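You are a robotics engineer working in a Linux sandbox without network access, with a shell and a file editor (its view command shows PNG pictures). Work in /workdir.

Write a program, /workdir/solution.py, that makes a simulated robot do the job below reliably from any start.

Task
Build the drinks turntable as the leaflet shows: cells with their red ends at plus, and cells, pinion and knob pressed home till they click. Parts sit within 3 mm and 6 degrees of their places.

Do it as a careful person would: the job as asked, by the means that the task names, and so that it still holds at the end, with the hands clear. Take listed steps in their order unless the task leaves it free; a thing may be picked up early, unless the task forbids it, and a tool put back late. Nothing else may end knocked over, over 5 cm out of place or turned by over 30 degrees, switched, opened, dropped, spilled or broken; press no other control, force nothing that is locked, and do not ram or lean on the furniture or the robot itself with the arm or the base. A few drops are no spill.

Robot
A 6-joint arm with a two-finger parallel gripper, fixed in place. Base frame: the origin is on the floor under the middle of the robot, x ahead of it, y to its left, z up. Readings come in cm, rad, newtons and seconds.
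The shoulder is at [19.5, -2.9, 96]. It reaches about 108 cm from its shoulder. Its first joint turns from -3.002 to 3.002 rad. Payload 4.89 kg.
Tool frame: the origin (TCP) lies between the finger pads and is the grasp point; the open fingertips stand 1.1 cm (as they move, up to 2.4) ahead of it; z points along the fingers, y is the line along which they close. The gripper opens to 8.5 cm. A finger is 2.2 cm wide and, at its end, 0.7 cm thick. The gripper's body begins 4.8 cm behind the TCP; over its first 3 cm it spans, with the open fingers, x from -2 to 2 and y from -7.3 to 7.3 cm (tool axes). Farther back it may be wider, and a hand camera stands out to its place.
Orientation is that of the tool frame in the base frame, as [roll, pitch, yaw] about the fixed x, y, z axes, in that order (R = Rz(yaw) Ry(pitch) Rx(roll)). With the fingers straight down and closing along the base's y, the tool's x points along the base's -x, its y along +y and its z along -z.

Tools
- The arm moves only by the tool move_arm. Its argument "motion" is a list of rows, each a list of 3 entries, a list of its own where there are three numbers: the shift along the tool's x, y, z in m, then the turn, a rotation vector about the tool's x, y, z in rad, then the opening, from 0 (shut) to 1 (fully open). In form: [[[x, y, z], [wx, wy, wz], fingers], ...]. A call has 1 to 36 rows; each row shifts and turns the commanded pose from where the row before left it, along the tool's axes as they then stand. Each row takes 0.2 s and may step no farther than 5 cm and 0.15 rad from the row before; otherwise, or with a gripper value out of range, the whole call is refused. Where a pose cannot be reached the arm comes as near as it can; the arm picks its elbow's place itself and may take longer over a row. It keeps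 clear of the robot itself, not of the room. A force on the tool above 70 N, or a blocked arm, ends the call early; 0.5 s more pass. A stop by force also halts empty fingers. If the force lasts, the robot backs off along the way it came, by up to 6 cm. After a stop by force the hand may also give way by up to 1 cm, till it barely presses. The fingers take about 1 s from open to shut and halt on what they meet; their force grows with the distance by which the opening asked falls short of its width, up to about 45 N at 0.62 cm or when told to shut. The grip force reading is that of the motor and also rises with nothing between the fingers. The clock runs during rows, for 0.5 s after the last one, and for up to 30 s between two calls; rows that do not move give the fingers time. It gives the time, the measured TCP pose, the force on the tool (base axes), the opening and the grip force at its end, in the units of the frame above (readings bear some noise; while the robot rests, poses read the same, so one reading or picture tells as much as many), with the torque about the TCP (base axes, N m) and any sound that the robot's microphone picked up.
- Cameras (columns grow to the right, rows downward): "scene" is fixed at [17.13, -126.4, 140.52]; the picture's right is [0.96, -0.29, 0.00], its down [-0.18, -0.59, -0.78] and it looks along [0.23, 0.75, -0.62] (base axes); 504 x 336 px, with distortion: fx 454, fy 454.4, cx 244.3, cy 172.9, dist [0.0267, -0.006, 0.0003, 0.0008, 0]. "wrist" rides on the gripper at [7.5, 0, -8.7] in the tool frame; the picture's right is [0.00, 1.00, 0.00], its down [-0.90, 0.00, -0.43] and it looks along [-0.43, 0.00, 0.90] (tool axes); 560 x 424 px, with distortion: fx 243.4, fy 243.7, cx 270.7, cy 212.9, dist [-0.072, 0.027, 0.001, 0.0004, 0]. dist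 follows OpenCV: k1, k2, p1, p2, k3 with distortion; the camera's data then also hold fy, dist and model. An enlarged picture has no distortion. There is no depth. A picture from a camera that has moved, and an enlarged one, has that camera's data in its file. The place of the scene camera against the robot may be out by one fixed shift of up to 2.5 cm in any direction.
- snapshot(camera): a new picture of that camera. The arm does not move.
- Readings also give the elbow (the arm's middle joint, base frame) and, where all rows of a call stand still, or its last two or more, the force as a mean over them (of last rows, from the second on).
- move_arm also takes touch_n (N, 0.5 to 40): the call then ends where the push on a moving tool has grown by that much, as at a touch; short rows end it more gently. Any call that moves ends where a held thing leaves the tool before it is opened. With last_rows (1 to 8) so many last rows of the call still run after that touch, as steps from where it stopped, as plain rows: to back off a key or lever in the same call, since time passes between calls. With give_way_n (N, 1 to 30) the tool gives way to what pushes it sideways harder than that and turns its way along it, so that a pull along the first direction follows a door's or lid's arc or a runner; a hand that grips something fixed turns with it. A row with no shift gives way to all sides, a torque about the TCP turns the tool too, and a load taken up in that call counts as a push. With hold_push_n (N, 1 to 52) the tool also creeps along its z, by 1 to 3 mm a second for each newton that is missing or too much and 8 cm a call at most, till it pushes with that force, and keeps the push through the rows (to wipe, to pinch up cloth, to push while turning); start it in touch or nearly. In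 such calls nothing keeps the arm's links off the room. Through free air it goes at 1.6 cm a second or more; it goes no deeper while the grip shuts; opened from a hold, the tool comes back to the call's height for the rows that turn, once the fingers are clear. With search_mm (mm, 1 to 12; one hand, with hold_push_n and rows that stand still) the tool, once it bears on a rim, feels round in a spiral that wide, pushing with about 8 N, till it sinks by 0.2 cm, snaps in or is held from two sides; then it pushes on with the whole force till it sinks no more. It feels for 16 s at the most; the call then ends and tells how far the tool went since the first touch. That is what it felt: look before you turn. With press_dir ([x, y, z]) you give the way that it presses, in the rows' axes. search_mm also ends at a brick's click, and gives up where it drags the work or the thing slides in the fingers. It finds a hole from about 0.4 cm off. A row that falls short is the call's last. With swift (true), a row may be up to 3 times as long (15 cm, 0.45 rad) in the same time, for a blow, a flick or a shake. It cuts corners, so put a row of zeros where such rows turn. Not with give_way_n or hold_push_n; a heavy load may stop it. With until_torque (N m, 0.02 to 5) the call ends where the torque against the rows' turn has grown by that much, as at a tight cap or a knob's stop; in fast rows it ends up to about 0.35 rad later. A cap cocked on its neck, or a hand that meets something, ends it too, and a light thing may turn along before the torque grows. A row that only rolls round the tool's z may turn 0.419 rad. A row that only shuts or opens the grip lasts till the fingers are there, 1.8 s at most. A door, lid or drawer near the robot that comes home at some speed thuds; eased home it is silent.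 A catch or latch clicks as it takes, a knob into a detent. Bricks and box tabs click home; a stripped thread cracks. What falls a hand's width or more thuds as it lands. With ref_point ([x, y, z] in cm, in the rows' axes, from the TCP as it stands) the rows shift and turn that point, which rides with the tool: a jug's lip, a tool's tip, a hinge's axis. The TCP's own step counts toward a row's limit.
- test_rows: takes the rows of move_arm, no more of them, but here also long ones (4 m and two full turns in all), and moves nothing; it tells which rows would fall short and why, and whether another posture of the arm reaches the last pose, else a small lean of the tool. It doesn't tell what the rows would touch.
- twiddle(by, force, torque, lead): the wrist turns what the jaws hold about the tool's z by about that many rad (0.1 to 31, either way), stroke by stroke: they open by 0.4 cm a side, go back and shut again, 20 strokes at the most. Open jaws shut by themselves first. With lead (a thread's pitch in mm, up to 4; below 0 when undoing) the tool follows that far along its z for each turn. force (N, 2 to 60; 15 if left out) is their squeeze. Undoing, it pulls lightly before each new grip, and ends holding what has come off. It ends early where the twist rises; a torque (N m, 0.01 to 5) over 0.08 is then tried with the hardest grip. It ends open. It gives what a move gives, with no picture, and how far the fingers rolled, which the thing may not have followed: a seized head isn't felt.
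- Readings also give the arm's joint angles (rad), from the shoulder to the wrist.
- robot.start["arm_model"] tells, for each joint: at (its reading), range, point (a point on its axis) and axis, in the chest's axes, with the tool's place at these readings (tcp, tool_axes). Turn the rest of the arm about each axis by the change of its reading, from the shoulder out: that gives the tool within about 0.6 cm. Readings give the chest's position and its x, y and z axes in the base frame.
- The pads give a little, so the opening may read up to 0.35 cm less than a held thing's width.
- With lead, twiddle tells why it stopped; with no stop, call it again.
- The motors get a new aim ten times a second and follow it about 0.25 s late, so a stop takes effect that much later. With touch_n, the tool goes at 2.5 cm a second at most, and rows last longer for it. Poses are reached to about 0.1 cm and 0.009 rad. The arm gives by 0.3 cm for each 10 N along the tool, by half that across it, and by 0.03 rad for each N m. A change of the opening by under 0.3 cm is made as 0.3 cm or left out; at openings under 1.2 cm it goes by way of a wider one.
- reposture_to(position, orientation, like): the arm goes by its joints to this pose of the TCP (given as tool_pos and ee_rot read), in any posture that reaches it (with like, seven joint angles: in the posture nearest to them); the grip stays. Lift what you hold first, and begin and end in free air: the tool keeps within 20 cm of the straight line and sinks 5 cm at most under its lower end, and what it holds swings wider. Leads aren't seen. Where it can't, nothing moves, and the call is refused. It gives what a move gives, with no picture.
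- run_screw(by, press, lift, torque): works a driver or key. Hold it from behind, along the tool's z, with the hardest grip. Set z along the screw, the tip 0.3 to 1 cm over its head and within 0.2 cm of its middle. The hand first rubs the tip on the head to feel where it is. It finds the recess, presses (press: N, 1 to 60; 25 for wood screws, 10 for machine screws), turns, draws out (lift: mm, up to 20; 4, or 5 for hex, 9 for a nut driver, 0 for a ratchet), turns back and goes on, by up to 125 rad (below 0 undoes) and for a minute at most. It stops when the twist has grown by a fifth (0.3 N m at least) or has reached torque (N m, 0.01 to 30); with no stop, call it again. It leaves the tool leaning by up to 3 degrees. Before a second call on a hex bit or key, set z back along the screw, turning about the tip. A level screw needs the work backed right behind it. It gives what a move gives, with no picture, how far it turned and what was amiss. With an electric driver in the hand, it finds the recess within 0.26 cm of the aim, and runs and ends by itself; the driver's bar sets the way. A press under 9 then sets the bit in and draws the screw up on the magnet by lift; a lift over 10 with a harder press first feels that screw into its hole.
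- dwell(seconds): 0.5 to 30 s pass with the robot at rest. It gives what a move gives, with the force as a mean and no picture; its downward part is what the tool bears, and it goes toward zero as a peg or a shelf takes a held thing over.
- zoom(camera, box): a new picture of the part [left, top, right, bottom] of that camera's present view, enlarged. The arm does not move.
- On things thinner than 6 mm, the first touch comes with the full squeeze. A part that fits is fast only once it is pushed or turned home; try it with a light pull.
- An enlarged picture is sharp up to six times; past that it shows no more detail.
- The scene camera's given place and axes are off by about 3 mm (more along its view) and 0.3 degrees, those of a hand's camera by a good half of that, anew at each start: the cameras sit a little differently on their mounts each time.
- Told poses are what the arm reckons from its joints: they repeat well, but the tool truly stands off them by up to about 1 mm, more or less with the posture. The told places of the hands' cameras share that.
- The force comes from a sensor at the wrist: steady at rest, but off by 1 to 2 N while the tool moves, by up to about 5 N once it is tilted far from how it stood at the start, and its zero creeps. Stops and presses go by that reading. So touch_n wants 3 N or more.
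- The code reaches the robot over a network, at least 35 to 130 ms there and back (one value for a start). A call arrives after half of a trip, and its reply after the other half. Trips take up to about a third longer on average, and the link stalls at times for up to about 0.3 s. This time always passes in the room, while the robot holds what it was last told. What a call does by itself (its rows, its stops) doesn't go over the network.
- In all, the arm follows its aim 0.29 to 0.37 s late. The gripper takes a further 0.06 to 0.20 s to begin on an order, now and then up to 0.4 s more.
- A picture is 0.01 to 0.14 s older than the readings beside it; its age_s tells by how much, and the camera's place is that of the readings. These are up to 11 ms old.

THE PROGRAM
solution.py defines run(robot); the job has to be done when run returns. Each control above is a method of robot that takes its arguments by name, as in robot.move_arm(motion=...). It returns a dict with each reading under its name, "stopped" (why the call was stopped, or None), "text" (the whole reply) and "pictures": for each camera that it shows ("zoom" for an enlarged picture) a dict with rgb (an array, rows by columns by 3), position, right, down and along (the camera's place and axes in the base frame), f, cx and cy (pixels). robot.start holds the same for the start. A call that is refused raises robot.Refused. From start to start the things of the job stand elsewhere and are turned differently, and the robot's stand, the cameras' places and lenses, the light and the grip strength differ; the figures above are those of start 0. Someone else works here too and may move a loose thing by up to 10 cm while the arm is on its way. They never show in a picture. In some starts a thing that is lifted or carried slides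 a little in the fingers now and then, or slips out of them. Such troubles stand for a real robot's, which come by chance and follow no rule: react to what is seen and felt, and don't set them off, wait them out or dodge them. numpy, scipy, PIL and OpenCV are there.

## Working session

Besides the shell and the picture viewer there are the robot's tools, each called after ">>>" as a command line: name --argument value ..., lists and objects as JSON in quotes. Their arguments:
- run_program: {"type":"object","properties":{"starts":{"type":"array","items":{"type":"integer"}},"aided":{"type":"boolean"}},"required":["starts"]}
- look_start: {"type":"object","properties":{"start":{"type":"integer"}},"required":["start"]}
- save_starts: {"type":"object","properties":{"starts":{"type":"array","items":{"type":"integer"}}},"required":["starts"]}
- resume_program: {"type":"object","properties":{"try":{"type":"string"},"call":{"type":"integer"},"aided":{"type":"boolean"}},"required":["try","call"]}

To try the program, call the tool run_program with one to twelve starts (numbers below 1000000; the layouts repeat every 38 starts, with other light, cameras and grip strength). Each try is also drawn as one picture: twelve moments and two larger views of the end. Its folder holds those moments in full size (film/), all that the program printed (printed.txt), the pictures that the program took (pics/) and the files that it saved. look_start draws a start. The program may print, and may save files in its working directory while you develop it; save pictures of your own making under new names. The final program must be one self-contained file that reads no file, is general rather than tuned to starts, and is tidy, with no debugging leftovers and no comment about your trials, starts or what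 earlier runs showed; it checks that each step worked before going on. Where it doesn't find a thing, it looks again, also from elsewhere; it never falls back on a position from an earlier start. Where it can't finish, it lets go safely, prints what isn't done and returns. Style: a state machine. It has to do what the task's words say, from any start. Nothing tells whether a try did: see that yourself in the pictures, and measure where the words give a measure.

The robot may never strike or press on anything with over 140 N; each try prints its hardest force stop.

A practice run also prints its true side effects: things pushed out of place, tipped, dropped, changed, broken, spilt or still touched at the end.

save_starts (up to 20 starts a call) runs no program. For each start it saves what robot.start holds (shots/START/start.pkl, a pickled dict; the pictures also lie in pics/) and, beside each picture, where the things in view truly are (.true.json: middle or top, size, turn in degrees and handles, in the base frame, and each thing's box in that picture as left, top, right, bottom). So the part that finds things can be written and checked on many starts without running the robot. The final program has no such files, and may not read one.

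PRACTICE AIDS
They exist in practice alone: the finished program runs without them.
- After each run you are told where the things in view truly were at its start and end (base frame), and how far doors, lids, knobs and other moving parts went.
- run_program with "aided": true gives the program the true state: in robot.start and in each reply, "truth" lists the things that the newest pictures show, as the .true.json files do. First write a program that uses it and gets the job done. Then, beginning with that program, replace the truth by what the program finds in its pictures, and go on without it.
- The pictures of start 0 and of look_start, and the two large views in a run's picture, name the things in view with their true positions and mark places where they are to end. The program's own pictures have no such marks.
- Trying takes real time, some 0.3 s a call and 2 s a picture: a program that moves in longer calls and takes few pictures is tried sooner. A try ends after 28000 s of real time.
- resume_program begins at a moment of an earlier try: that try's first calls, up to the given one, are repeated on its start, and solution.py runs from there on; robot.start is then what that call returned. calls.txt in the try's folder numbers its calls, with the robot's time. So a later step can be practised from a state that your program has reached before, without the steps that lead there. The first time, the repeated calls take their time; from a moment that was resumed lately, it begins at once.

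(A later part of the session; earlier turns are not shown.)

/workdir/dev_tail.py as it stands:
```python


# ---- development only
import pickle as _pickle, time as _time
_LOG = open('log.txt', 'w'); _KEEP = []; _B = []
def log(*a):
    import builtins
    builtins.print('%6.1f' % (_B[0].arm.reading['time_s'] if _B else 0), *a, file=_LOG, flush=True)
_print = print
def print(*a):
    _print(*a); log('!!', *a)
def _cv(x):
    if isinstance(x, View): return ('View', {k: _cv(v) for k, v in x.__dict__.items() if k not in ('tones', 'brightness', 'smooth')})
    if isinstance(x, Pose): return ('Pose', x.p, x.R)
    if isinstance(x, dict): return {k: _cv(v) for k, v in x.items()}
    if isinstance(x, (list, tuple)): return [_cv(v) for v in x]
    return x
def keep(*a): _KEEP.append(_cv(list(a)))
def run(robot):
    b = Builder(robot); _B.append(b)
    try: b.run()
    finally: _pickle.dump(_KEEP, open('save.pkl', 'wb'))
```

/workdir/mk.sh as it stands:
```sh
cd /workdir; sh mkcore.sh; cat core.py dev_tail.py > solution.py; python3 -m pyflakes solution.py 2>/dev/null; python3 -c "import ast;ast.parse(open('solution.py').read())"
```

```bash
cd /workdir && cat src/i_parts* src/d_base*
```

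```text
# ---------------------------------------------------------------- the kinds of part and their seats

LEANS = (0, 0.1, -0.1, 0.2, -0.2)
PITCHES = (0, 0.15, -0.15, 0.3, -0.3, 0.5, -0.5, 0.7, 0.9)
SEAT_TOLERANCE = 0.33
TILT_TOLERANCE = np.radians(6)


@dataclass
class Grasp:
    """A tool pose at which to shut the fingers, the part's width there and the room left beside it."""

    tool: Pose
    width: float
    room: float = 1.3

    @property
    def opening(self):
        return self.width + self.room

    def holds(self, opening):
        """Whether fingers that have shut to this opening have the part between them."""
        return self.width - min(0.45, 0.6 * self.width) < opening < self.width + 0.3


def pinch(tips, axes, width):
    """The grasp whose shut fingertips come to a point."""
    return Grasp(Pose(tips - axes[:, 2] * tip_reach(width), axes), width)


@dataclass(eq=False)
class Kind:
    """A kind of part.

    width: its thickness between the fingers. tips: where on it the fingertips go.
    entry: how far above its seat it first meets the base. catch: from how far above
    its seat it may need a push. clicks: whether it has to be pressed home.
    """

    name: str
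    shape: Shape
    scorer: object
    width: float
    tips: float
    entry: float
    catch: float = 0.3
    clicks: bool = False

    pace = 3.0
    rooms = (1.3, 0.7)
    tilts = (0, 0.4, 0.8)

    def resting(self, ground, axis):
        """The pose in which the part, with its axis so, rests over a point of the ground."""
        pose = along_axis(np.zeros(3), axis)
        middle, lowest = pose(self.shape.middle), pose(self.shape.points)[:, 2].min()
        return pose.shifted(ground - [middle[0], middle[1], lowest])

    def likeliest(self, ground, views):
        """A first guess at the pose of a part that the views show at a point of the ground."""
        return self.guesses(ground)[0]

    def misfit(self, axis):
        """How far an axis is from the way the part should lie to be taken to its seat."""
        return angle_between(axis, self.righted(axis))

    def odd_guesses(self, ground):
        """Poses in which the part may have come to rest after a fall."""
        usual = self.guesses(ground)[0].axis
        slants = [angle_between(usual, UP) + tilt for tilt in self.tilts]
        return [self.resting(ground, np.cos(slant) * UP + np.sin(slant) * level(heading))
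                for slant in slants for heading in headings(1 + int(24 * abs(np.sin(slant))))]

    def sections(self):
        """The places on its axis at which the part is at its widest."""
        return [self.shape.teeth[3] / 2 if self.shape.teeth else self.shape.middle[2]]

    def spans(self, part):
        """The level lines (middle, direction, width) across the part's widest section, or end to end."""
        shape, sideways = self.shape, level(heading_of(part.axis) + np.pi / 2)
        spans = [(part([0, 0, section]), turn(spin * part.axis) @ sideways, 2 * shape.radius)
                 for spin, section in itertools.product(headings(24), self.sections())]
        spans += [(part(shape.middle), side * part.axis, shape.top - shape.bottom) for side in (1, -1)]
        return [span for span in spans if abs(span[1][2]) < 0.27]

    def rough_grasps(self, part):
        """Pinches on the part however it lies: enough to lay it down anew."""
        ground = part(self.shape.points)[:, 2].min()
        for (centre, y, width), pitch in itertools.product(self.spans(part), PITCHES):
            axes = hand_down(heading_of(y) + np.pi / 2) @ turn([-np.arcsin(y[2]), 0, 0]) @ turn([0, pitch, 0])
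            corner = FINGER_HALF_WIDTH * abs(axes[2, 0]) + (width / 2 + 1.4) * abs(y[2])
            past = min(0.5, (centre[2] - ground - corner - 0.15) / abs(axes[2, 2]))
            if past > 0.15:
                yield pinch(centre + past * axes[:, 2], axes, width)

    def laying_axes(self, held, hand, heading):
        """The tool axes with which the hand lays the held part down most nearly as it should lie."""
        options = []
        for pitch in PITCHES:
            axes = hand_down(heading, pitch)
            axis = axes @ held.axis
            axes = turn(swing(axis, self.righted(axis)) * min(1, 0.15 / (self.misfit(axis) + 1e-9))) @ axes
            if hand.hang(axes) < -np.min(held(self.shape.points) @ axes[2]):
                options.append(axes)
        return min(options, key=lambda axes: self.misfit(axes @ held.axis), default=None)

    def aligned(self, axes, held, seat):
        """The tool pose, with axes near the given ones, that puts the held part in the seat."""
        axis = axes @ held.axis
        axes = turn(swing(axis, seat.axis * np.sign(axis @ seat.axis))) @ axes
        return Pose(seat.p - axes @ held.p, axes)

    def held_by(self, tool, part):
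        """The part's pose in the hand once the fingers have shut."""
        return tool.inverse() @ part

    def pads(self, tool):
        return tool([0, 0, tip_reach(self.width) - 0.5])

    def fit_in_hand(self, view, pose):
        fit = fit_shape([view], self.shape, pose, SHIFTING_FREELY, 0.2)
        tilted = fit_shape([view], self.shape, fit.pose, freedoms(np.eye(3), [view.tool.R[:, 1]]), 0.1)
        return tilted if tilted.support > fit.support + 0.1 else fit

    def right_way_round(self, view, pose):
        return True


class Standing(Kind):
    """Stands on its foot and goes onto an upright shaft."""

    tilts = (0, 0.3, 0.6, 1.0, 1.57, 2.1, 2.7, np.pi)

    def guesses(self, ground):
        return [Pose(ground)]

    def righted(self, axis):
        return UP

    def grasps(self, part):
        """The grasps with which the part could be seated."""
        if self.misfit(part.axis) < 0.6:
            for heading, pitch in itertools.product(headings(24), LEANS):
                tips = part.p + part.axis * (self.tips + FINGER_HALF_WIDTH * abs(pitch))
                yield pinch(tips, turn(swing(UP, part.axis)) @ hand_down(heading, pitch), self.width)

    def places(self, held, seat):
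        """The tool poses that put the held part in the seat."""
        return [self.aligned(hand_down(heading), held, seat) for heading in headings(24)]


class Capped(Standing):
    """A knob, whose ends differ only by the bore in its foot."""

    def right_way_round(self, view, pose):
        eye = pose.inverse()(view.camera.p)
        if eye[2] < self.shape.top + 0.2 * np.linalg.norm(eye):
            return True
        rings = np.array([[radius * level(h) + self.shape.top * UP for h in headings(12)] for radius in (0.2, 0.6)])
        middle, round_it = view.colours(pose(rings))[..., 0]
        return np.quantile(middle, 0.3) > np.median(round_it) - 0.3


class Rimmed(Standing):
    """A wide dish that is pinched by its rim, with one fingertip down on its floor."""

    pace = 1.5
    rooms = (1.0,)
    tilts = (0, 0.15, 0.3, 0.45)

    def grasps(self, part):
        radius, upright = self.shape.radius - self.width / 2, turn(swing(UP, part.axis))
        for heading, side, lean in itertools.product(headings(36), (1, -1), np.arange(0, 0.2, 0.03)):
            axes = turn(lean * level(heading + np.pi / 2)) @ hand_down(heading + side * np.pi / 2)
            yield pinch(part.p + upright @ (radius * level(heading) + self.tips * UP), upright @ axes, self.width)

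    def rough_grasps(self, part):
        return []

    def held_by(self, tool, part):
        pads = self.pads(tool)
        sag = 0.035 * unit(np.cross(UP, part.p - pads))
        return tool.inverse() @ part.turned(swing(part.axis, -tool.axis) + sag, pads)

    def fit_in_hand(self, view, pose):
        """Follows the mat's dark edge first, with the dish hinged between the fingers."""
        shape, pads, (x, y, z) = self.shape, self.pads(view.tool), view.tool.R.T
        fits = []
        for guess in (pose.turned(sag * x, pads) for sag in (0, 0.03, -0.03)):
            for shifts, turns, reaches in (([], [x, z], [12, 6]), ([z], [x, y, z], [6, 3])):
                free = freedoms(shifts, turns, guess.p - pads)
                guess = fit_outline([view], shape.mat_outline, guess, free, reaches, contrast=0.06).pose
            fits.append(fit_outline([view], shape.outline, guess, freedoms(np.eye(3), [x, y]), [3, 3, 2, 2]))
        return best_fit(fits)


class Lying(Kind):
    """Lies on its side and is pinched across its middle."""

    offsets = (0, 0.35, -0.35)
    directions = (1, -1)

    def guesses(self, ground):
        return [self.resting(ground + 0.3 * UP, level(heading))
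                for heading in headings(48)[:48 // len(self.directions)]]

    def righted(self, axis):
        return level(heading_of(axis))

    def grasps(self, part):
        for side, roll, pitch, offset in itertools.product((1, -1), LEANS, LEANS, self.offsets):
            x = side * part.axis
            axes = hand_down(heading_of(x), np.arcsin(x[2])) @ turn([roll, 0, 0]) @ turn([0, pitch, 0])
            yield pinch(part.p + offset * part.axis + self.tips * axes[:, 2], axes, self.width)

    def places(self, held, seat):
        side = np.sign(held.axis[0])
        return [self.aligned(hand_down(heading_of(side * direction * seat.axis)), held, seat)
                .turned(roll * seat.axis, seat.p) for direction in self.directions for roll in LEANS]


class Polarised(Lying):
    """A cell, which goes in only one way round."""

    offsets = (0,)
    directions = (1,)
    tilts = (0, 0.3, -0.3, 0.6, -0.6)

    def likeliest(self, ground, views):
        return max(self.guesses(ground), key=lambda pose: sum(max(redness_ahead(v, pose), 0) for v in views))

    def sections(self):
        return [0, 0.7, -0.7, 1.4, -1.4, 2.1, -2.1, 2.7, -2.7]

    def right_way_round(self, view, pose):
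        return redness_ahead(view, pose) > 0.05


CELL = Polarised('cell', CELL_SHAPE, TableMap.cell, width=1.45, tips=0.45, entry=1.35, catch=0.85, clicks=True)
PINION = Standing('pinion', PINION_SHAPE, TableMap.pinion, width=1.4, tips=1.0, entry=1.2, catch=0.45, clicks=True)
BLUE_GEAR = Standing('blue gear', BLUE_SHAPE, TableMap.blue_gear, width=1.5, tips=1.0, entry=1.4)
LARGE_GEAR = Standing('large gear', LARGE_SHAPE, TableMap.large_gear, width=2.0, tips=1.1, entry=1.95)
ROLLER = Lying('roller', ROLLER_SHAPE, TableMap.roller, width=2.1, tips=0.55, entry=1.55)
PLATTER = Rimmed('platter', PLATTER_SHAPE, TableMap.platter, width=0.34, tips=2.0, entry=1.8, catch=0.35)
KNOB = Capped('knob', KNOB_SHAPE, TableMap.knob, width=2.4, tips=0.6, entry=1.1, catch=0.45, clicks=True)
KINDS = (CELL, PINION, BLUE_GEAR, LARGE_GEAR, ROLLER, PLATTER, KNOB)


@dataclass(eq=False)
class Step:
    """One part to be fitted. The seat, and the pose in which it was seen there, are in the base's frame."""

    kind: Kind
    seat: Pose
    seen: Pose = None
    clicked: bool = False
    setbacks: int = 0

    def fits(self, pose, lift=0.0):
        """Whether a part at this pose sits in the seat, or up to lift cm above it."""
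        middle = self.kind.shape.middle
        miss = pose(middle) - self.seat(middle)
        miss[2] -= np.clip(miss[2], 0, lift)
        tilt = angle_between(pose.axis, self.seat.axis)
        return np.linalg.norm(miss) < SEAT_TOLERANCE and tilt < TILT_TOLERANCE + lift / 3


def leaflet_steps():
    cells = [Step(CELL, along_axis([0, y, 1.05], [1, 0, 0])) for y in (4.7, -4.7)]
    gears = [Step(kind, Pose([x, 0, 0])) for kind, x in ((PINION, 6.0), (BLUE_GEAR, 3.5), (LARGE_GEAR, 0))]
    rollers = [Step(ROLLER, along_axis(6.8 * level(h) + 1.6 * UP, level(h))) for h in headings(4) + np.pi / 4]
    return cells + gears + rollers + [Step(PLATTER, Pose([0, 0, 1.0])), Step(KNOB, Pose(KNOB_SEAT))]


def meshing_turn(gear, pose, mate, mate_pose):
    """The least turn about the upright that brings a gear's teeth between those of its mate."""
    line = heading_of(pose.p - mate_pose.p)
    phase = (mate_pose.heading - line) * mate.teeth[0] + (pose.heading - line - np.pi) * gear.teeth[0]
    return wrap(np.pi - phase) / gear.teeth[0]
# ---------------------------------------------------------------- the turntable's base
# Its frame: the origin is the middle of the deck, x points to the plus marks, -y along the tab.

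DECK_HEIGHT = 2.8
DECK_RADIUS = 9.0
TAB_HALF_WIDTH = 2.6
TAB_END = 14.2
MARK_X, MARK_Y = 2.08, 6.71
KNOB_SEAT = np.array([0, -12.0, 0])


def flat_pose(p, heading):
    return Pose(p, turn(heading * UP))


@functools.cache
def marks_outline():
    long, short = 0.52, 0.135
    arm = np.array([[short, -short, 0], [long, -short, 0], [long, short, 0], [short, short, 0]])
    plus = joined(polygon_outline(arm @ turn(k * np.pi / 2 * UP).T, 0.08, 0.06) for k in range(4))
    minus = polygon_outline([[-0.51, -0.125, 0], [0.51, -0.125, 0], [0.51, 0.125, 0],
                             [-0.51, 0.125, 0], [-0.51, -0.125, 0]], 0.08, 0.06)
    return joined((points + [side * MARK_X, end * MARK_Y, 0], tangents)
                  for side, (points, tangents) in ((1, plus), (-1, minus)) for end in (1, -1))


def silhouette(view, pose, points, tangents):
    """Edges of the base against the table: its foot on the camera's side, its top beyond."""
    facing = np.sum(np.cross(tangents, UP) * (pose.inverse()(view.camera.p) - points), axis=1) > 0
    return points + np.where(facing, -DECK_HEIGHT + 0.05, -0.1)[:, None] * UP, tangents


def tab_silhouette(view, pose):
    w = TAB_HALF_WIDTH
    corners = [[-w, -9.5, 0], [-w, -TAB_END, 0], [w, -TAB_END, 0], [w, -9.5, 0]]
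    return silhouette(view, pose, *polygon_outline(corners, 0.2, 0.5))


def base_silhouette(view, pose):
    points, tangents = circle_outline(DECK_RADIUS - 0.03, 0, 0.5)
    beside_tab = (points[:, 1] > 0) | (np.abs(points[:, 0]) > TAB_HALF_WIDTH + 0.8)
    return joined([silhouette(view, pose, points[beside_tab], tangents[beside_tab]), tab_silhouette(view, pose)])


@functools.cache
def base_points():
    """Points on the tops of the deck, the tab and all that stands on them."""
    def top(x0, x1, y0, y1, z, spacing=0.3):
        x, y = np.meshgrid(*(np.linspace(a, b, int((b - a) / spacing) + 2) for a, b in ((x0, x1), (y0, y1))))
        return np.column_stack([x.ravel(), y.ravel(), np.full(x.size, z)])

    deck = top(-9, 9, -9, 9, 0, 0.7)
    tops = [deck[np.hypot(deck[:, 0], deck[:, 1]) < DECK_RADIUS],
            top(-TAB_HALF_WIDTH, TAB_HALF_WIDTH, -TAB_END, -8.5, 0, 0.7)]
    holder = np.vstack([top(1.6, 2.2, 3.65, 5.75, 1.1), top(2.6, 2.8, 4.2, 5.2, 1.65)])
    tops += [holder * [x, y, 1] for x in (1, -1) for y in (1, -1)]
    fork = np.vstack([top(5.67, 6.02, -0.73, 0.73, 2.07), top(7.56, 7.91, -0.73, 0.73, 2.07)])
    tops += [fork @ turn((heading + np.pi / 4) * UP).T for heading in headings(4)]
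    shafts = ((0, 0, 0.39, 1.92), (3.5, 0, 0.3, 1.4), (6, 0, 0.25, 1.18), (0, -12, 0.3, 1.08))
    return np.vstack(tops + [top(x - r, x + r, y - r, y + r, z) for x, y, r, z in shafts])


def grid(centre, half, spacing):
    """Points (rows, columns, 3) on a level square round a centre."""
    steps = np.arange(-half, half + spacing / 2, spacing)
    x, y = np.meshgrid(steps, steps, indexing='ij')
    return np.asarray(centre, float) + np.stack([x, y, np.zeros_like(x)], -1)


def strongest(points, scores, apart, count):
    """The best-scoring points that lie at least a given distance apart."""
    scores, picked = scores.copy(), []
    while len(picked) < count and len(scores) and scores.max() > 0:
        best = np.argmax(scores)
        picked.append((points[best], float(scores[best])))
        scores[np.linalg.norm(points[:, :2] - points[best, :2], axis=1) < apart] = 0
    return picked


def dark_disc_scores(view, centres, radius, height, margin):
    """How well a dark disc whose top lies at each of the centres stands out from its ground."""
    scores = np.zeros(len(centres))
    normals = np.array([level(a) for a in headings(32)])
    seen = np.nonzero(view.inside(view.project(centres)))[0]
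    for part in np.array_split(seen, len(seen) // 8000 + 1) if len(seen) else []:
        c = centres[part, None]
        facing = np.sum((view.camera.p - c) * normals, axis=2) > radius
        drop = facing[..., None] * height * UP
        outer = view.project(c - drop + normals * (radius + margin))
        inner = view.project(c - drop + normals * (radius - margin))
        ground = view.sample(outer, view.brightness)
        step = np.minimum(ground - view.sample(inner, view.brightness),
                          ground - view.sample(view.project(c + normals * 0.7 * radius), view.brightness))
        scores[part] = np.mean(np.clip(step / 0.4, -0.5, 1) * view.inside(outer), axis=1)
    return scores


def tab_heading(view, centre):
    """The base's heading from where its dark tab sticks out, and how clearly it does."""
    axes = np.array([turn(heading * UP) for heading in headings(180)])

    def tone(xs, ys):
        points = np.array([[x, y, 0] for x in xs for y in ys])
        return view.sample(view.project(centre + np.einsum('hij,nj->hni', axes, points)), view.brightness)

    tab = np.quantile(tone((-2, -1, 1, 2), (-10, -11, -12.5, -13.5)), 0.8, axis=1)
    beside = np.mean(tone((-6, -4.5, -3.4, 3.4, 4.5, 6), (-10.5, -12, -13.5)), axis=1)
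    best = np.argmax(beside - tab)
    return headings(180)[best], float((beside - tab)[best])


def base_candidates(view, centres, spacing):
    """Rough poses of the base in a picture, the likeliest first."""
    scores = dark_disc_scores(view, centres, DECK_RADIUS, DECK_HEIGHT, max(0.5, 0.8 * spacing))
    found = []
    for centre, score in strongest(centres, scores, 8, 5):
        heading, clearness = tab_heading(view, centre)
        if score > 0.35:
            found.append((score + np.clip(clearness, 0, 0.4), flat_pose(centre, heading)))
    return [pose for _, pose in sorted(found, key=lambda item: -item[0])]


def lightness_of_marks(view, pose, shifts, every=1):
    """For each shift of the base, how much lighter than the deck the marks are at their edges."""
    points, tangents = (column[::every] for column in marks_outline())
    inner, outer = (view.project(pose(points + out * np.cross(tangents, UP)) + shifts[:, None])
                    for out in (-0.09, 0.15))
    return view.sample(inner, view.tones[..., 0]) - view.sample(outer, view.tones[..., 0])


def refit_marks(view, pose, free=SHIFTING, tight=1.5):
    """The base's pose, moved onto those of its marks that show. Only light marks support it."""
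    reach = 0.22 * view.scale_at(pose.p)
    fit = fit_outline([view], lambda *_: marks_outline(), pose, free, [reach, reach / 2, 2.5, 2], tight)
    points = fit.pose(marks_outline()[0])
    shown = view.inside(view.project(points), 3) & ~view.behind_fingers(points)
    lighter = lightness_of_marks(view, fit.pose, np.zeros((1, 3)))[0] > 0.12
    return Fit(fit.pose, min(fit.support, lighter[shown].sum() / max(shown.sum(), 1)), fit.count)


def fit_marks(view, pose):
    """The base's exact pose from the plus and minus marks on its deck."""
    shifts, sight = grid([0, 0, 0], 0.6, 0.06).reshape(-1, 3), unit(view.camera.p - pose.p)
    fit = Fit(pose, 0.0, 0)
    for lift in (0, 0.5, -0.5, 1.0, -1.0):
        guesses = [pose.turned(spin * UP, pose.p).shifted(lift * sight) for spin in np.arange(-0.07, 0.071, 0.00875)]
        scores = np.array([np.clip(lightness_of_marks(view, guess, shifts, 3), -0.25, 0.25).mean(axis=1)
                           for guess in guesses])
        spin, shift = np.unravel_index(scores.argmax(), scores.shape)
        fit = best_fit([fit, refit_marks(view, guesses[spin].shifted(shifts[shift]), STANDING, 1.0)])
        if fit.support > 0.8:
            break
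    return fit


def fit_tab(view, pose):
    """The base's pose from the outline of its tab, for when the platter hides the marks."""
    tab = pose(KNOB_SEAT)
    guesses = [pose.turned(spin * UP, tab) for spin in np.arange(-0.15, 0.16, 0.03)]
    pose = slide_outline(view, tab_silhouette, guesses, 1.5)[0]
    scale = view.scale_at(tab)
    return fit_outline([view], tab_silhouette, pose, SLIDING, [0.2 * scale, 0.12 * scale, 4, 4], 0.06 * scale)


def refit_knob_shaft(view, pose):
    """The base's pose, shifted onto the bright bevel of the knob's shaft."""
    bevel = joined([circle_outline(0.3, 0.97, 0.04), circle_outline(0.2, 1.08, 0.04)])
    shaft = slide_outline(view, lambda *_: bevel, [pose @ Pose(KNOB_SEAT)], 0.3)[0]
    scale = view.scale_at(shaft.p)
    fit = fit_outline([view], lambda *_: bevel, shaft, SHIFTING, [0.04 * scale, 0.03 * scale, 2, 2], 1.5)
    return Fit(fit.pose @ Pose(-KNOB_SEAT), fit.support, fit.count)
```

```bash
cd /workdir && cat t_fix.py devtools.py ed.py summ.py mkcore.sh && ls runs | tail -30
```

```text
import sys,glob,time; sys.path.insert(0,'/workdir')
import core; core.log=core.keep=lambda *a:None
from devtools import *
def replay(d):
    b=Bench(); out=[]
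    for k in load(d+'/save.pkl'):
        if k[0]=='survey':
            b.base=k[4]; b.stations=[(v.camera.p,v,r) for v,r in zip(k[2][::2],k[3])]; b.leaflets=[]
        elif k[0]=='round': b.stations.append((k[2][0].camera.p,k[2][0],k[3]))
        else: continue
        b.note_fixtures(); out.append((k[0],copy.copy(b),np.vstack([s[2] for s in b.stations])))
    return out
def top(b,P,i):
    im=np.full((420,420,3),255,np.uint8); B=b.base
    q=lambda p:(int(170+(p[0]-B.p[0])*4),int(240-(p[1]-B.p[1])*4))
    cv2.circle(im,q(B.p),36,(0,0,0),1)
    for p in P: cv2.circle(im,q(p),0,(160,160,160),-1)
    for l in b.leaflets:
        cv2.polylines(im,[np.array([q(l.frame(c)) for c in ([-21,0,0],[21,0,0],[21,31.5,0],[-21,31.5,0])])],True,(0,160,0),1)
    for p in clustered(P[~b.on_base(P,1.0)]): cv2.circle(im,q(p),1,(255,0,int(min(255,(p[2]-74)*10))),-1)
    for t in truth(i).get('battery cell',[]): cv2.circle(im,q(t['centre']),5,(0,0,255),1)
    cv2.putText(im,str(i),(5,20),0,0.7,(0,0,0))
    return im
if __name__=='__main__':
    ims=[]
    for d in sorted(glob.glob('runs/%s_*'%sys.argv[1])):
        i=int(d.split('start')[1]); R=replay(d)
        print(i,[[(*l.frame.p[:2].round(1).tolist(),round(np.degrees(l.frame.heading))) for l in b.leaflets] for _,b,_ in R][:12])
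        k=max([n for n,r in enumerate(R[:4]) if r[0]=='round']+[0]); ims.append(top(*R[k][1:],i))
    while len(ims)%4: ims.append(0*ims[0])
    Image.fromarray(np.vstack([np.hstack(ims[i:i+4]) for i in range(0,len(ims),4)])).save('tmp/a.png')
from core import *
import pickle,json
def start(i): return pickle.load(open(f'/workdir/shots/{i}/start.pkl','rb'))
def truth(i):
    T={};seen=set()
    for c in ('scene','wrist'):
        for t in json.load(open(f'/workdir/shots/{i%38}/pics/000_{c}.true.json'))['things']:
            k=(t['name'],tuple(t['centre']))
            if k not in seen: seen.add(k); T.setdefault(t['name'],[]).append(t)
    return T
def truebase(i):
    b=truth(i)['turntable base'][0]; y=np.radians(b['yaw']); B=flat_pose(np.array(b['centre'])+2.6*level(y+np.pi/2),y); B.p[2]=76.8; return B
def overlay(view,pose,outline,k=1,im=None,col=(0,255,0)):
    if im is None: im=cv2.resize(view.rgb,None,fx=k,fy=k,interpolation=cv2.INTER_CUBIC)
    for u in view.project(pose(outline[0])):
        if np.abs(u).max()<5000: cv2.circle(im,(int(((u[0]+.5)*k-.5)*16),int(((u[1]+.5)*k-.5)*16)),10,col,-1,cv2.LINE_AA,4)
    return im

def load(path):
    def cv(x):
        if isinstance(x,tuple) and x[0]=='View':
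            v=View.__new__(View); v.__dict__.update(cv(x[1])); return v
        if isinstance(x,tuple) and x[0]=='Pose': return Pose(x[1],x[2])
        if isinstance(x,dict): return {k:cv(v) for k,v in x.items()}
        if isinstance(x,list): return [cv(v) for v in x]
        return x
    return cv(pickle.load(open(path,'rb')))
from mont import mont
from PIL import Image
def pic(path):
    j=json.load(open(path+'.json')); j['rgb']=np.array(Image.open(path+'.png').convert('RGB')); return View(j)
def sub(p,a,b,n=1):
    s=open(p).read(); assert s.count(a)>=1,(p,a); assert n==0 or s.count(a)==n,(p,a,s.count(a)); open(p,'w').write(s.replace(a,b))
def between(p,a,b,new):
    s=open(p).read(); i=s.index(a); j=s.index(b,i); open(p,'w').write(s[:i]+new+s[j:])
import sys,glob,re,numpy as np
num=lambda s:np.array([float(x) for x in re.findall(r'-?\d+\.?\d*(?:e[-+]\d+)?',s)])
for d in sorted(glob.glob(f'runs/{sys.argv[1]}_start*'),key=lambda d:int(d.split('start')[1])):
    try: L=open(d+'/log.txt').read().splitlines()
    except OSError: print('==',d,'no log'); continue
    out=[]; kind=''
    for l in L:
        w=l.split()
        if len(w)<2: continue
        if w[1]=='identify': kind=w[2]
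        if '!!' in l and 'is built' not in l: out.append(l.strip())
        if w[1]=='in':
            br=re.findall(r'\[(.*?)\]',l); p,a,was=map(num,br[:3]); sup=float(w[-2])
            if np.linalg.norm(p-was)>(0.55 if kind=='platter' else 0.25) or sup<0.62 or sorted(abs(a))[1]>(0.11 if kind=='platter' else 0.12): out.append(f'{w[0]} {kind} hand d={(p-was).round(2)} ax={a} sup={sup}')
        if w[1]=='seated':
            m=re.search(r'miss (\S+) tilt (\S+) (\S+)',l)
            if float(m[1])>0.22 or float(m[2])>3.5 or float(m[3])<0.78: out.append(l.strip())
        if w[1]=='confirm' and (float(w[-2])<0.76 or np.abs(num(re.findall(r'\[(.*?)\]',l)[0])).max()>0.17): out.append(kind+' '+l.strip())
        if w[1]=='hover':
            m=re.findall(r'\] (\d\.\d+)',l)
            if float(m[-1])<0.68 or float(m[0])<0.6: out.append(kind+' '+l.strip())
        if w[1]=='grasp' and float(w[2])>2.6: out.append(kind+' '+l.strip())
        if w[1]=='calibrated' and float(w[-1])>0.6: out.append(l.strip())
        if w[1] in('pressed','set'): out.append(l.strip())
        if w[1]=='marks' and float(w[2])<0.75: out.append(l.strip())
        if w[1]=='slanted' and float(w[-1])<0.4: out.append(l.strip())
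    print('==',d.split('/')[1], L[-1].strip()[:70])
    for o in out[:int(sys.argv[2]) if len(sys.argv)>2 else 14]: print('   ',o[:150])
cd /workdir; python3 - <<'P'
import glob
open('core.py','w').write('\n\n'.join(open(f).read().strip('\n')+'\n' for f in ['src/head.py']+sorted(glob.glob('src/[a-y]_*.py'))))
P
022_start11
022_start12
022_start13
022_start14
022_start15
022_start3
022_start5
022_start8
023_start13
023_start14
023_start6
023_start7
024_start16
024_start18
024_start19
024_start20
024_start21
024_start22
024_start23
024_start24
024_start25
024_start26
025_start16
025_start21
025_start22
025_start24
025_start26
025_start27
025_start28
025_start34
```

```bash
cd /workdir && cat src/c_view* src/f_eyes*
```

```text
# ---------------------------------------------------------------- pictures

DARK_LEVEL = 25


class View:
    """A picture with its camera's pose and lens."""

    def __init__(self, picture):
        self.rgb = np.ascontiguousarray(picture['rgb'])
        axes = np.column_stack([picture[k] for k in ('right', 'down', 'along')])
        self.told = Pose(picture['position'], Rotation.from_matrix(axes).as_matrix())
        self.camera = self.told
        self.tool = None
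        self.opening = FULL_OPENING
        self.cast = np.zeros(3, np.float32)
        self.focal = np.array([picture['f'], picture.get('fy', picture['f'])], float)
        self.centre = np.array([picture['cx'], picture['cy']], float)
        self.dist = np.array(picture.get('dist', np.zeros(5)), float)
        self.size = np.array(self.rgb.shape[1::-1])

    def project(self, points):
        """Pixels of points in the base frame; far outside the picture for those out of view."""
        q = (np.asarray(points, float) - self.camera.p) @ self.camera.R
        depth = np.maximum(q[..., 2], 1e-3)
        x, y = q[..., 0] / depth, q[..., 1] / depth
        if self.dist.any():
            k1, k2, p1, p2, k3 = self.dist
            r2 = np.minimum(x * x + y * y, 3.0)
            scale = 1 + r2 * (k1 + r2 * (k2 + r2 * k3))
            x, y = (x * scale + 2 * p1 * x * y + p2 * (r2 + 2 * x * x),
                    y * scale + p1 * (r2 + 2 * y * y) + 2 * p2 * x * y)
        return np.stack([x, y], -1) * self.focal + self.centre

    def inside(self, pixels, margin=0):
        return np.all((pixels >= margin) & (pixels <= self.size - 1 - margin), axis=-1)

    def rays(self, pixels):
        """The directions in which pixels look, in base axes."""
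        pixels = np.asarray(pixels, float)
        lens = np.array([[self.focal[0], 0, self.centre[0]], [0, self.focal[1], self.centre[1]], [0, 0, 1]])
        xy = cv2.undistortPoints(pixels.reshape(-1, 1, 2), lens, self.dist).reshape(pixels.shape)
        return np.concatenate([xy, np.ones_like(xy[..., :1])], axis=-1) @ self.camera.R.T

    def on_plane(self, pixels, z):
        """The points at height z that pixels show."""
        rays = self.rays(pixels)
        return self.camera.p + rays * (z - self.camera.p[2]) / np.minimum(rays[..., 2:], -1e-3)

    def sample(self, pixels, image=None):
        """The image's values at an array (rows, columns, 2) of pixels."""
        pixels = np.clip(pixels, -1e4, 1e4).astype(np.float32)
        return cv2.remap(self.rgb if image is None else image, pixels[..., 0], pixels[..., 1],
                         cv2.INTER_LINEAR, borderMode=cv2.BORDER_REPLICATE)

    def shrunk(self, factor):
        small = copy.copy(self)
        for cached in ('smooth', 'tones', 'brightness'):
            vars(small).pop(cached, None)
        small.rgb = cv2.resize(self.rgb, None, fx=1 / factor, fy=1 / factor, interpolation=cv2.INTER_AREA)
        small.focal, small.centre = self.focal / factor, (self.centre + 0.5) / factor - 0.5
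        small.size = np.array(small.rgb.shape[1::-1])
        return small

    def seen_from(self, frame):
        """The same picture with its poses given in another frame."""
        view = copy.copy(self)
        view.camera, view.tool = frame.inverse() @ self.camera, frame.inverse() @ self.tool
        return view

    def colours(self, points):
        """The colours at an array (rows, columns, 3) of points: logarithms, without the cast."""
        return np.log(self.sample(self.project(points)).astype(np.float32) + 10) - self.cast

    def scale_at(self, point):
        """Pixels to the centimetre at a point."""
        return self.focal[0] / max((point - self.camera.p) @ self.camera.axis, 1e-3)

    def smooth(self):
        return cv2.GaussianBlur(self.rgb.astype(np.float32), (0, 0), 0.8)

    def tones(self):
        """Colours on a scale on which an edge weighs much the same in light and in shade."""
        return np.log(self.smooth + DARK_LEVEL)

    def brightness(self):
        return self.tones.mean(axis=2)

    def behind_fingers(self, points):
        """Which of the points the hand hides from its own camera."""
        if self.tool is None:
            return np.zeros(np.shape(points)[:-1], bool)
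        to_tool = self.tool.inverse()
        eye = to_tool(self.camera.p)
        rays = to_tool(points) - eye
        rays[np.abs(rays) < 1e-9] = 1e-9
        hidden = np.zeros(rays.shape[:-1], bool)
        for low, high in hand_boxes(self.opening):
            a, b = (low - eye) / rays, (high - eye) / rays
            enter, leave = np.minimum(a, b).max(axis=-1), np.maximum(a, b).min(axis=-1)
            hidden |= (enter < leave) & (enter < 1) & (leave > 0)
        return hidden


# ---------------------------------------------------------------- fitting outlines to edges

EDGE_STEP = 0.5
EDGE_CONTRAST = 0.012


def polygon_outline(corners, spacing, trim=0.0):
    """Points and tangents along a chain of corners, without the last bit at each corner."""
    points, tangents = [], []
    for a, b in zip(corners[:-1], corners[1:]):
        a, b = np.array(a, float), np.array(b, float)
        length = np.linalg.norm(b - a) - 2 * trim
        count = max(1, round(length / spacing))
        direction = unit(b - a)
        points.append(a + direction * (trim + (np.arange(count)[:, None] + 0.5) * length / count))
        tangents.append(np.tile(direction, (count, 1)))
    return np.vstack(points), np.vstack(tangents)


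def circle_outline(radius, z, spacing):
    count = int(np.clip(2 * np.pi * radius / spacing, 12, 160))
    a = (np.arange(count) + 0.5) * 2 * np.pi / count
    return (np.column_stack([radius * np.cos(a), radius * np.sin(a), np.full(count, z)]),
            np.column_stack([-np.sin(a), np.cos(a), np.zeros(count)]))


def joined(outlines):
    return tuple(np.vstack(column) for column in zip(*outlines))


def edge_strengths(view, pixels, normals, reach):
    """The strength of the edges met on a line across each outline point, and their offsets."""
    steps = np.arange(-reach - 1, reach + 1.01, EDGE_STEP)
    line = pixels[:, None] + normals[:, None] * steps[:, None]
    along = normals[:, None, ::-1] * [1, -1]
    profile = sum(view.sample(line + k * along, view.smooth) for k in (-1.2, 0, 1.2)) / 3
    profile /= profile.mean(axis=1, keepdims=True) + DARK_LEVEL
    change = np.sqrt(np.mean((profile[:, 2:] - profile[:, :-2]) ** 2, axis=2)) / (2 * EDGE_STEP)
    return change, steps[1:-1]


def nearest_edges(view, pixels, normals, reach, contrast=EDGE_CONTRAST):
    """For each outline point the offset of the edge that suits it best, and that edge's weight."""
    change, steps = edge_strengths(view, pixels, normals, reach)
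    left, middle, right = change[:, :-2], change[:, 1:-1], change[:, 2:]
    clear = np.where((middle >= left) & (middle > right), middle / (middle + 3 * contrast), 0)
    best = np.argmax(clear * np.exp(-0.5 * (steps[1:-1] / (0.8 * reach)) ** 2), axis=1)
    rows = np.arange(len(pixels))
    a, b, c = left[rows, best], middle[rows, best], right[rows, best]
    between = np.clip(0.5 * (a - c) / np.minimum(a - 2 * b + c, -1e-9), -0.5, 0.5)
    return steps[1:-1][best] + EDGE_STEP * between, np.where(b > contrast, clear[rows, best], 0)


def drawn(view, pose, points, tangents):
    """An outline in the picture: the points that lie in it, their pixels and their normals."""
    pixels = view.project(pose(points))
    ahead = view.project(pose(points + 0.01 * tangents)) - pixels
    keep = view.inside(pixels, 3) & (np.linalg.norm(ahead, axis=1) > 1e-6)
    keep &= ~view.behind_fingers(pose(points))
    return points[keep], pixels[keep], unit(ahead[keep])[:, ::-1] * [1, -1]


def nudged(pose, motion):
    """A pose after a small shift and a small turn about its own place, in base axes."""
    return Pose(pose.p + motion[:3], turn(motion[3:]) @ pose.R)


def freedoms(shifts=(), turns=(), lever=(0, 0, 0)):
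    """The small motions that a fit may use, as rows of a shift and a turn.

    lever: from the point that the turns are about to the pose's place.
    """
    return np.array([[*s, 0, 0, 0] for s in shifts] + [[*np.cross(t, lever), *t] for t in turns], float)


SHIFTING = freedoms(np.eye(3)[:2])
SHIFTING_FREELY = freedoms(np.eye(3))
SLIDING = freedoms(np.eye(3)[:2], [UP])
STANDING = freedoms(np.eye(3), [UP])


@dataclass
class Fit:
    pose: Pose
    support: float
    count: int


def best_fit(fits):
    return max(fits, key=lambda fit: fit.support, default=Fit(None, 0.0, 0))


def fit_outline(views, outline, pose, free, reaches, tight=1.0, contrast=EDGE_CONTRAST):
    """Moves a pose along its freedoms until outline(view, pose) lies on the views' edges.

    The support is the share of the outline that ends within tight pixels of an edge.
    """
    support, count = 0.0, 0
    for reach in reaches:
        rates, offsets, weights = [], [], []
        for view in views:
            points, pixels, normals = drawn(view, pose, *outline(view, pose))
            if len(points) == 0:
                continue
            offset, weight = nearest_edges(view, pixels, normals, reach, contrast)
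            moved = [view.project(nudged(pose, 1e-4 * f)(points)) - pixels for f in free]
            rates.append(np.einsum('fnk,nk->nf', np.array(moved), normals) / 1e-4)
            offsets.append(offset)
            weights.append(weight)
        if sum(map(len, offsets)) < 12:
            return Fit(pose, 0.0, 0)
        rates, offsets, weights = np.vstack(rates), np.concatenate(offsets), np.concatenate(weights)
        step = np.zeros(len(free))
        for spread in max(0.2 * reach, 0.5) * np.array([3, 2, 1.4, 1, 1, 1]):
            w = weights / (1 + ((offsets - rates @ step) / spread) ** 2) ** 2
            normal = rates.T @ (rates * w[:, None])
            damping = 1e-3 * np.diag(np.diag(normal)) + 10 * np.eye(len(free))
            step = np.linalg.solve(normal + damping, rates.T @ (w * offsets))
        pose = nudged(pose, step @ free)
        count = len(offsets)
        support = float(np.mean((np.abs(offsets - rates @ step) < tight) & (weights > 0)))
    return Fit(pose, support, count)


def edge_maps(view, blur):
    """For each of eight directions, how clearly an edge runs across it at each pixel."""
    tones = cv2.GaussianBlur(view.tones, (0, 0), blur)
    gx, gy = cv2.Sobel(tones, -1, 1, 0) / 8, cv2.Sobel(tones, -1, 0, 1) / 8
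    strengths = np.array([np.sqrt(np.mean((gx * np.cos(a) + gy * np.sin(a)) ** 2, axis=2))
                          for a in np.arange(8, dtype=np.float32) * np.float32(np.pi / 8)])
    crosswise = np.roll(strengths, 4, axis=0)
    return (strengths - crosswise) / (strengths + crosswise + 0.06 / np.hypot(blur, 1))


def slide_outline(view, outline, poses, slack):
    """Slides each pose up to slack cm sideways till its outline meets edges; the best come first."""
    view = view.shrunk(max(1.0, slack * view.scale_at(poses[0].p) / 20))
    reach = int(slack * view.scale_at(poses[0].p)) + 1
    maps = np.pad(edge_maps(view, 1.2), ((0, 0), (reach, reach), (reach, reach)))
    results = []
    for pose in poses:
        _, pixels, normals = drawn(view, pose, *outline(view, pose))
        directions = np.round(np.arctan2(normals[:, 1], normals[:, 0]) * 8 / np.pi).astype(int) % 8
        total = np.zeros((2 * reach + 1, 2 * reach + 1), np.float32)
        for (u, v), direction in zip(np.round(pixels).astype(int), directions):
            total += maps[direction, v:v + 2 * reach + 1, u:u + 2 * reach + 1]
        row, column = np.unravel_index(np.argmax(total), total.shape)
        pixel = view.project(pose.p) + [column - reach, row - reach]
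        results.append((float(total.max()) / (len(pixels) + 10), Pose(view.on_plane(pixel, pose.p[2]), pose.R)))
    return [pose for _, pose in sorted(results, key=lambda item: -item[0])]
# ---------------------------------------------------------------- the hand's camera

FREE_SIGHT = 0.18


class Eyes:
    """Aims the hand's camera, takes pictures and learns how the camera really sits.

    The camera's told pose is the tool's pose, then the mount, then a drift in base axes.
    """

    def __init__(self, robot, arm):
        self.robot, self.arm = robot, arm
        self.lens = robot.start['pictures']['wrist']
        self.mount = arm.pose.inverse() @ View(self.lens).told
        self.drift = Pose(np.zeros(3))
        self.seat = self.mount
        self.cast = np.zeros(3, np.float32)
        self.pairs = []

    def seated(self, view):
        """Gives a view its tool pose and its camera's true pose."""
        view.tool = Pose(view.told.p - self.drift.p, self.drift.R.T @ view.told.R) @ self.mount.inverse()
        view.camera = view.tool @ self.seat
        return view

    def taken(self, picture):
        view = View(picture)
        view.opening, view.cast = self.arm.opening, self.cast
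        self.pairs.append((self.arm.pose, view.told))
        return self.seated(view)

    def viewpoint(self, target, distance, swivel=0.0, slant=0.0, aside=FREE_SIGHT):
        """A tool pose within reach from which the camera sees the target clear of the fingers.

        The camera lies swivel rad round from the robot's side and looks down at aside + slant.
        """
        kinematics = self.arm.kinematics
        axes = hand_down(kinematics.towards_robot(target) + swivel, -slant)
        sight = axes @ [-np.sin(aside), 0, np.cos(aside)]
        return kinematics.leaned(Pose(target - distance * sight - axes @ self.seat.p, axes), target, 1.2)

    def whole(self):
        return self.taken(self.robot.snapshot(camera='wrist')['pictures']['wrist'])

    def enlarged(self, target, radius):
        """An enlarged picture that holds a ball round the target."""
        frame = View(self.lens)
        frame.camera = self.arm.pose @ self.seat
        sideways = frame.camera.R.T[:2]
        corners = frame.project(target + radius * np.vstack([sideways, -sideways]))
        share = np.clip(np.max(np.ptp(corners, axis=0) / frame.size), 1 / 6, 0.98)
        half = share * frame.size / 2
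        middle = np.clip((corners.min(axis=0) + corners.max(axis=0)) / 2, half, frame.size - half)
        box = [float(v) for v in (*(middle - half), *(middle + half))]
        return self.taken(self.robot.zoom(camera='wrist', box=box)['pictures']['zoom'])

    def learn_drift(self):
        """Splits the told camera poses seen so far into a mount and a drift."""
        def unpack(x):
            return self.mount @ Pose(x[:3], turn(x[3:6])), Pose(x[6:9], turn(x[9:]))

        def misses(x):
            mount, drift = unpack(x)
            rows = [x[6:9] / 0.3, x[9:] / 0.01]
            for tool, told in self.pairs:
                camera = tool @ mount
                rows += [(camera.p + drift.p - told.p) / 0.015,
                         rotvec_of(drift.R @ camera.R @ told.R.T) / 0.0005]
            return np.concatenate(rows)

        self.mount, self.drift = unpack(least_squares(misses, np.zeros(12), loss='soft_l1').x)

    def learn_cast(self, view, base):
        """Takes the base's deck for grey."""
        deck = np.median((view.colours(base(grid([0, 0, 0], 5, 0.5))) + view.cast).reshape(-1, 3), axis=0)
        self.cast = deck - deck.mean()

    def calibrate(self, sightings):
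        """Finds the camera's true seat from several (view, base pose) of the base at rest.

        Returns the base's pose and how many pixels the marks miss their edges by.
        """
        data = []
        for view, pose in sightings:
            points, pixels, normals = drawn(view, pose, *marks_outline())
            offsets, weights = nearest_edges(view, pixels, normals, 2.0)
            good = weights > 0
            data.append((view, points[good], (pixels + normals * offsets[:, None])[good], normals[good]))
        self.learn_drift()
        self.learn_cast(*sightings[0])

        def adopt(x):
            self.seat = self.mount @ Pose(x[:3], turn(x[3:6]))
            return nudged(sightings[0][1], x[6:] @ STANDING)

        def misses(x):
            base = adopt(x)
            rows = [x[:3] / 0.2, x[3:6] / 0.004]
            for view, points, pixels, normals in data:
                rows.append(np.sum((self.seated(view).project(base(points)) - pixels) * normals, axis=1) / 3)
            return np.concatenate(rows)

        solved = least_squares(misses, np.zeros(10), x_scale=[1] * 3 + [0.02] * 3 + [1] * 3 + [0.05])
        return adopt(solved.x), 3 * float(np.sqrt(np.mean(solved.fun[6:] ** 2)))
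```

```bash
cd /workdir && sh mk.sh && time python3 t_fix.py 025
```

```text
16 [[(63.9, -75.4, -78), (64.6, -127.4, -100)], [(64.0, -75.5, -77), (61.7, -5.8, -89), (79.3, -66.1, -102)], [(64.0, -75.5, -77), (61.6, -6.1, -88), (79.3, -66.1, -102)], [(63.9, -75.6, -77), (62.1, -6.0, -94)], [(60.8, -33.5, -94), (63.9, -75.5, -77)], [(63.9, -75.4, -77)], [(63.8, -75.4, -77), (61.7, -6.0, -89)], [(63.8, -75.4, -78)], [(61.9, -6.0, -90), (63.8, -75.4, -78)], [(64.0, -75.3, -77), (61.6, -6.5, -88)], [(61.8, -6.0, -90), (64.0, -75.4, -77)], [(63.8, -75.4, -78)]]
21 [[(56.8, 84.8, 10)], [(56.7, 84.7, 10), (-8.0, 81.6, 1)], [(56.8, 84.8, 10), (-6.0, 81.6, 0)], [(56.8, 84.8, 10), (-6.0, 81.6, 0)], [(56.6, 84.7, 10), (-6.6, 81.6, 0)], [(56.8, 84.7, 10), (-6.1, 81.7, 1)], [(56.5, 84.7, 10), (-5.8, 81.7, 1)], [(56.8, 84.7, 10), (-5.8, 81.7, 1)]]
22 [[(63.6, -75.8, -79)], [(61.8, -11.1, -90), (63.7, -75.8, -79)]]
24 [[(61.7, -62.3, -90)], [(61.7, -62.7, -90), (61.8, -5.8, -90)], [(61.7, -62.3, -91), (61.9, -6.2, -90)], [(62.1, -62.7, -90), (62.0, -5.4, -91)], [(62.1, -62.5, -90), (61.9, -5.9, -90)], [(62.0, -62.4, -90)], [(62.0, -62.4, -90), (62.2, -6.1, -90)], [(61.8, -62.4, -91), (61.2, -5.9, -89)], [(61.8, -62.4, -91), (61.8, -6.0, -90)], [(61.9, -62.5, -91), (61.6, -6.5, -87)], [(62.0, -62.6, -90), (61.8, -5.8, -89)], [(61.9, -62.4, -90)]]
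26 [[(64.0, -71.6, -84), (62.2, -14.0, -91)], [(64.0, -71.5, -84), (62.2, -14.0, -91)], [(64.0, -71.5, -84), (62.3, -11.0, -91)], [(64.0, -71.2, -84), (62.3, -11.0, -91)], [(64.0, -71.2, -84), (61.9, -11.3, -90)], [(64.1, -71.7, -83), (61.9, -11.3, -90)]]
27 [[(75.3, -71.1, -82)], [(75.3, -71.1, -82), (71.5, -6.0, -88)], [(75.1, -71.3, -82), (71.7, -5.6, -89)], [(72.9, -48.0, -87), (75.2, -71.1, -83), (71.9, -5.8, -90)], [(75.3, -70.9, -83)], [(75.3, -71.0, -82), (71.7, -5.8, -88)], [(75.3, -71.2, -82), (71.7, -5.8, -88)], [(75.2, -71.0, -82)], [(75.2, -71.1, -82), (71.6, -5.9, -89)], [(75.3, -71.0, -83), (71.1, -6.9, -86)], [(75.3, -71.2, -83), (71.4, -5.8, -88)], [(75.3, -71.1, -82)]]
28 [[(72.8, -51.4, -83)], [(72.9, -51.7, -83), (71.7, -1.4, -88)], [(72.8, -51.3, -83), (71.7, -1.4, -88)], [(72.8, -51.3, -83), (71.7, -1.2, -88)], [(72.8, -51.3, -83), (71.7, -0.7, -88)], [(72.8, -51.2, -83), (71.7, -0.7, -88)]]
34 [[(71.9, -62.9, -90), (71.5, -6.5, -88)], [(72.0, -62.9, -90), (72.0, -5.6, -90)], [(72.0, -62.8, -90), (72.0, -5.6, -90)], [(71.9, -62.4, -90), (72.0, -5.6, -90)], [(72.0, -62.9, -90), (72.0, -5.6, -90)]]
real	0m54.160s
user	0m59.294s
sys	0m0.579s
```

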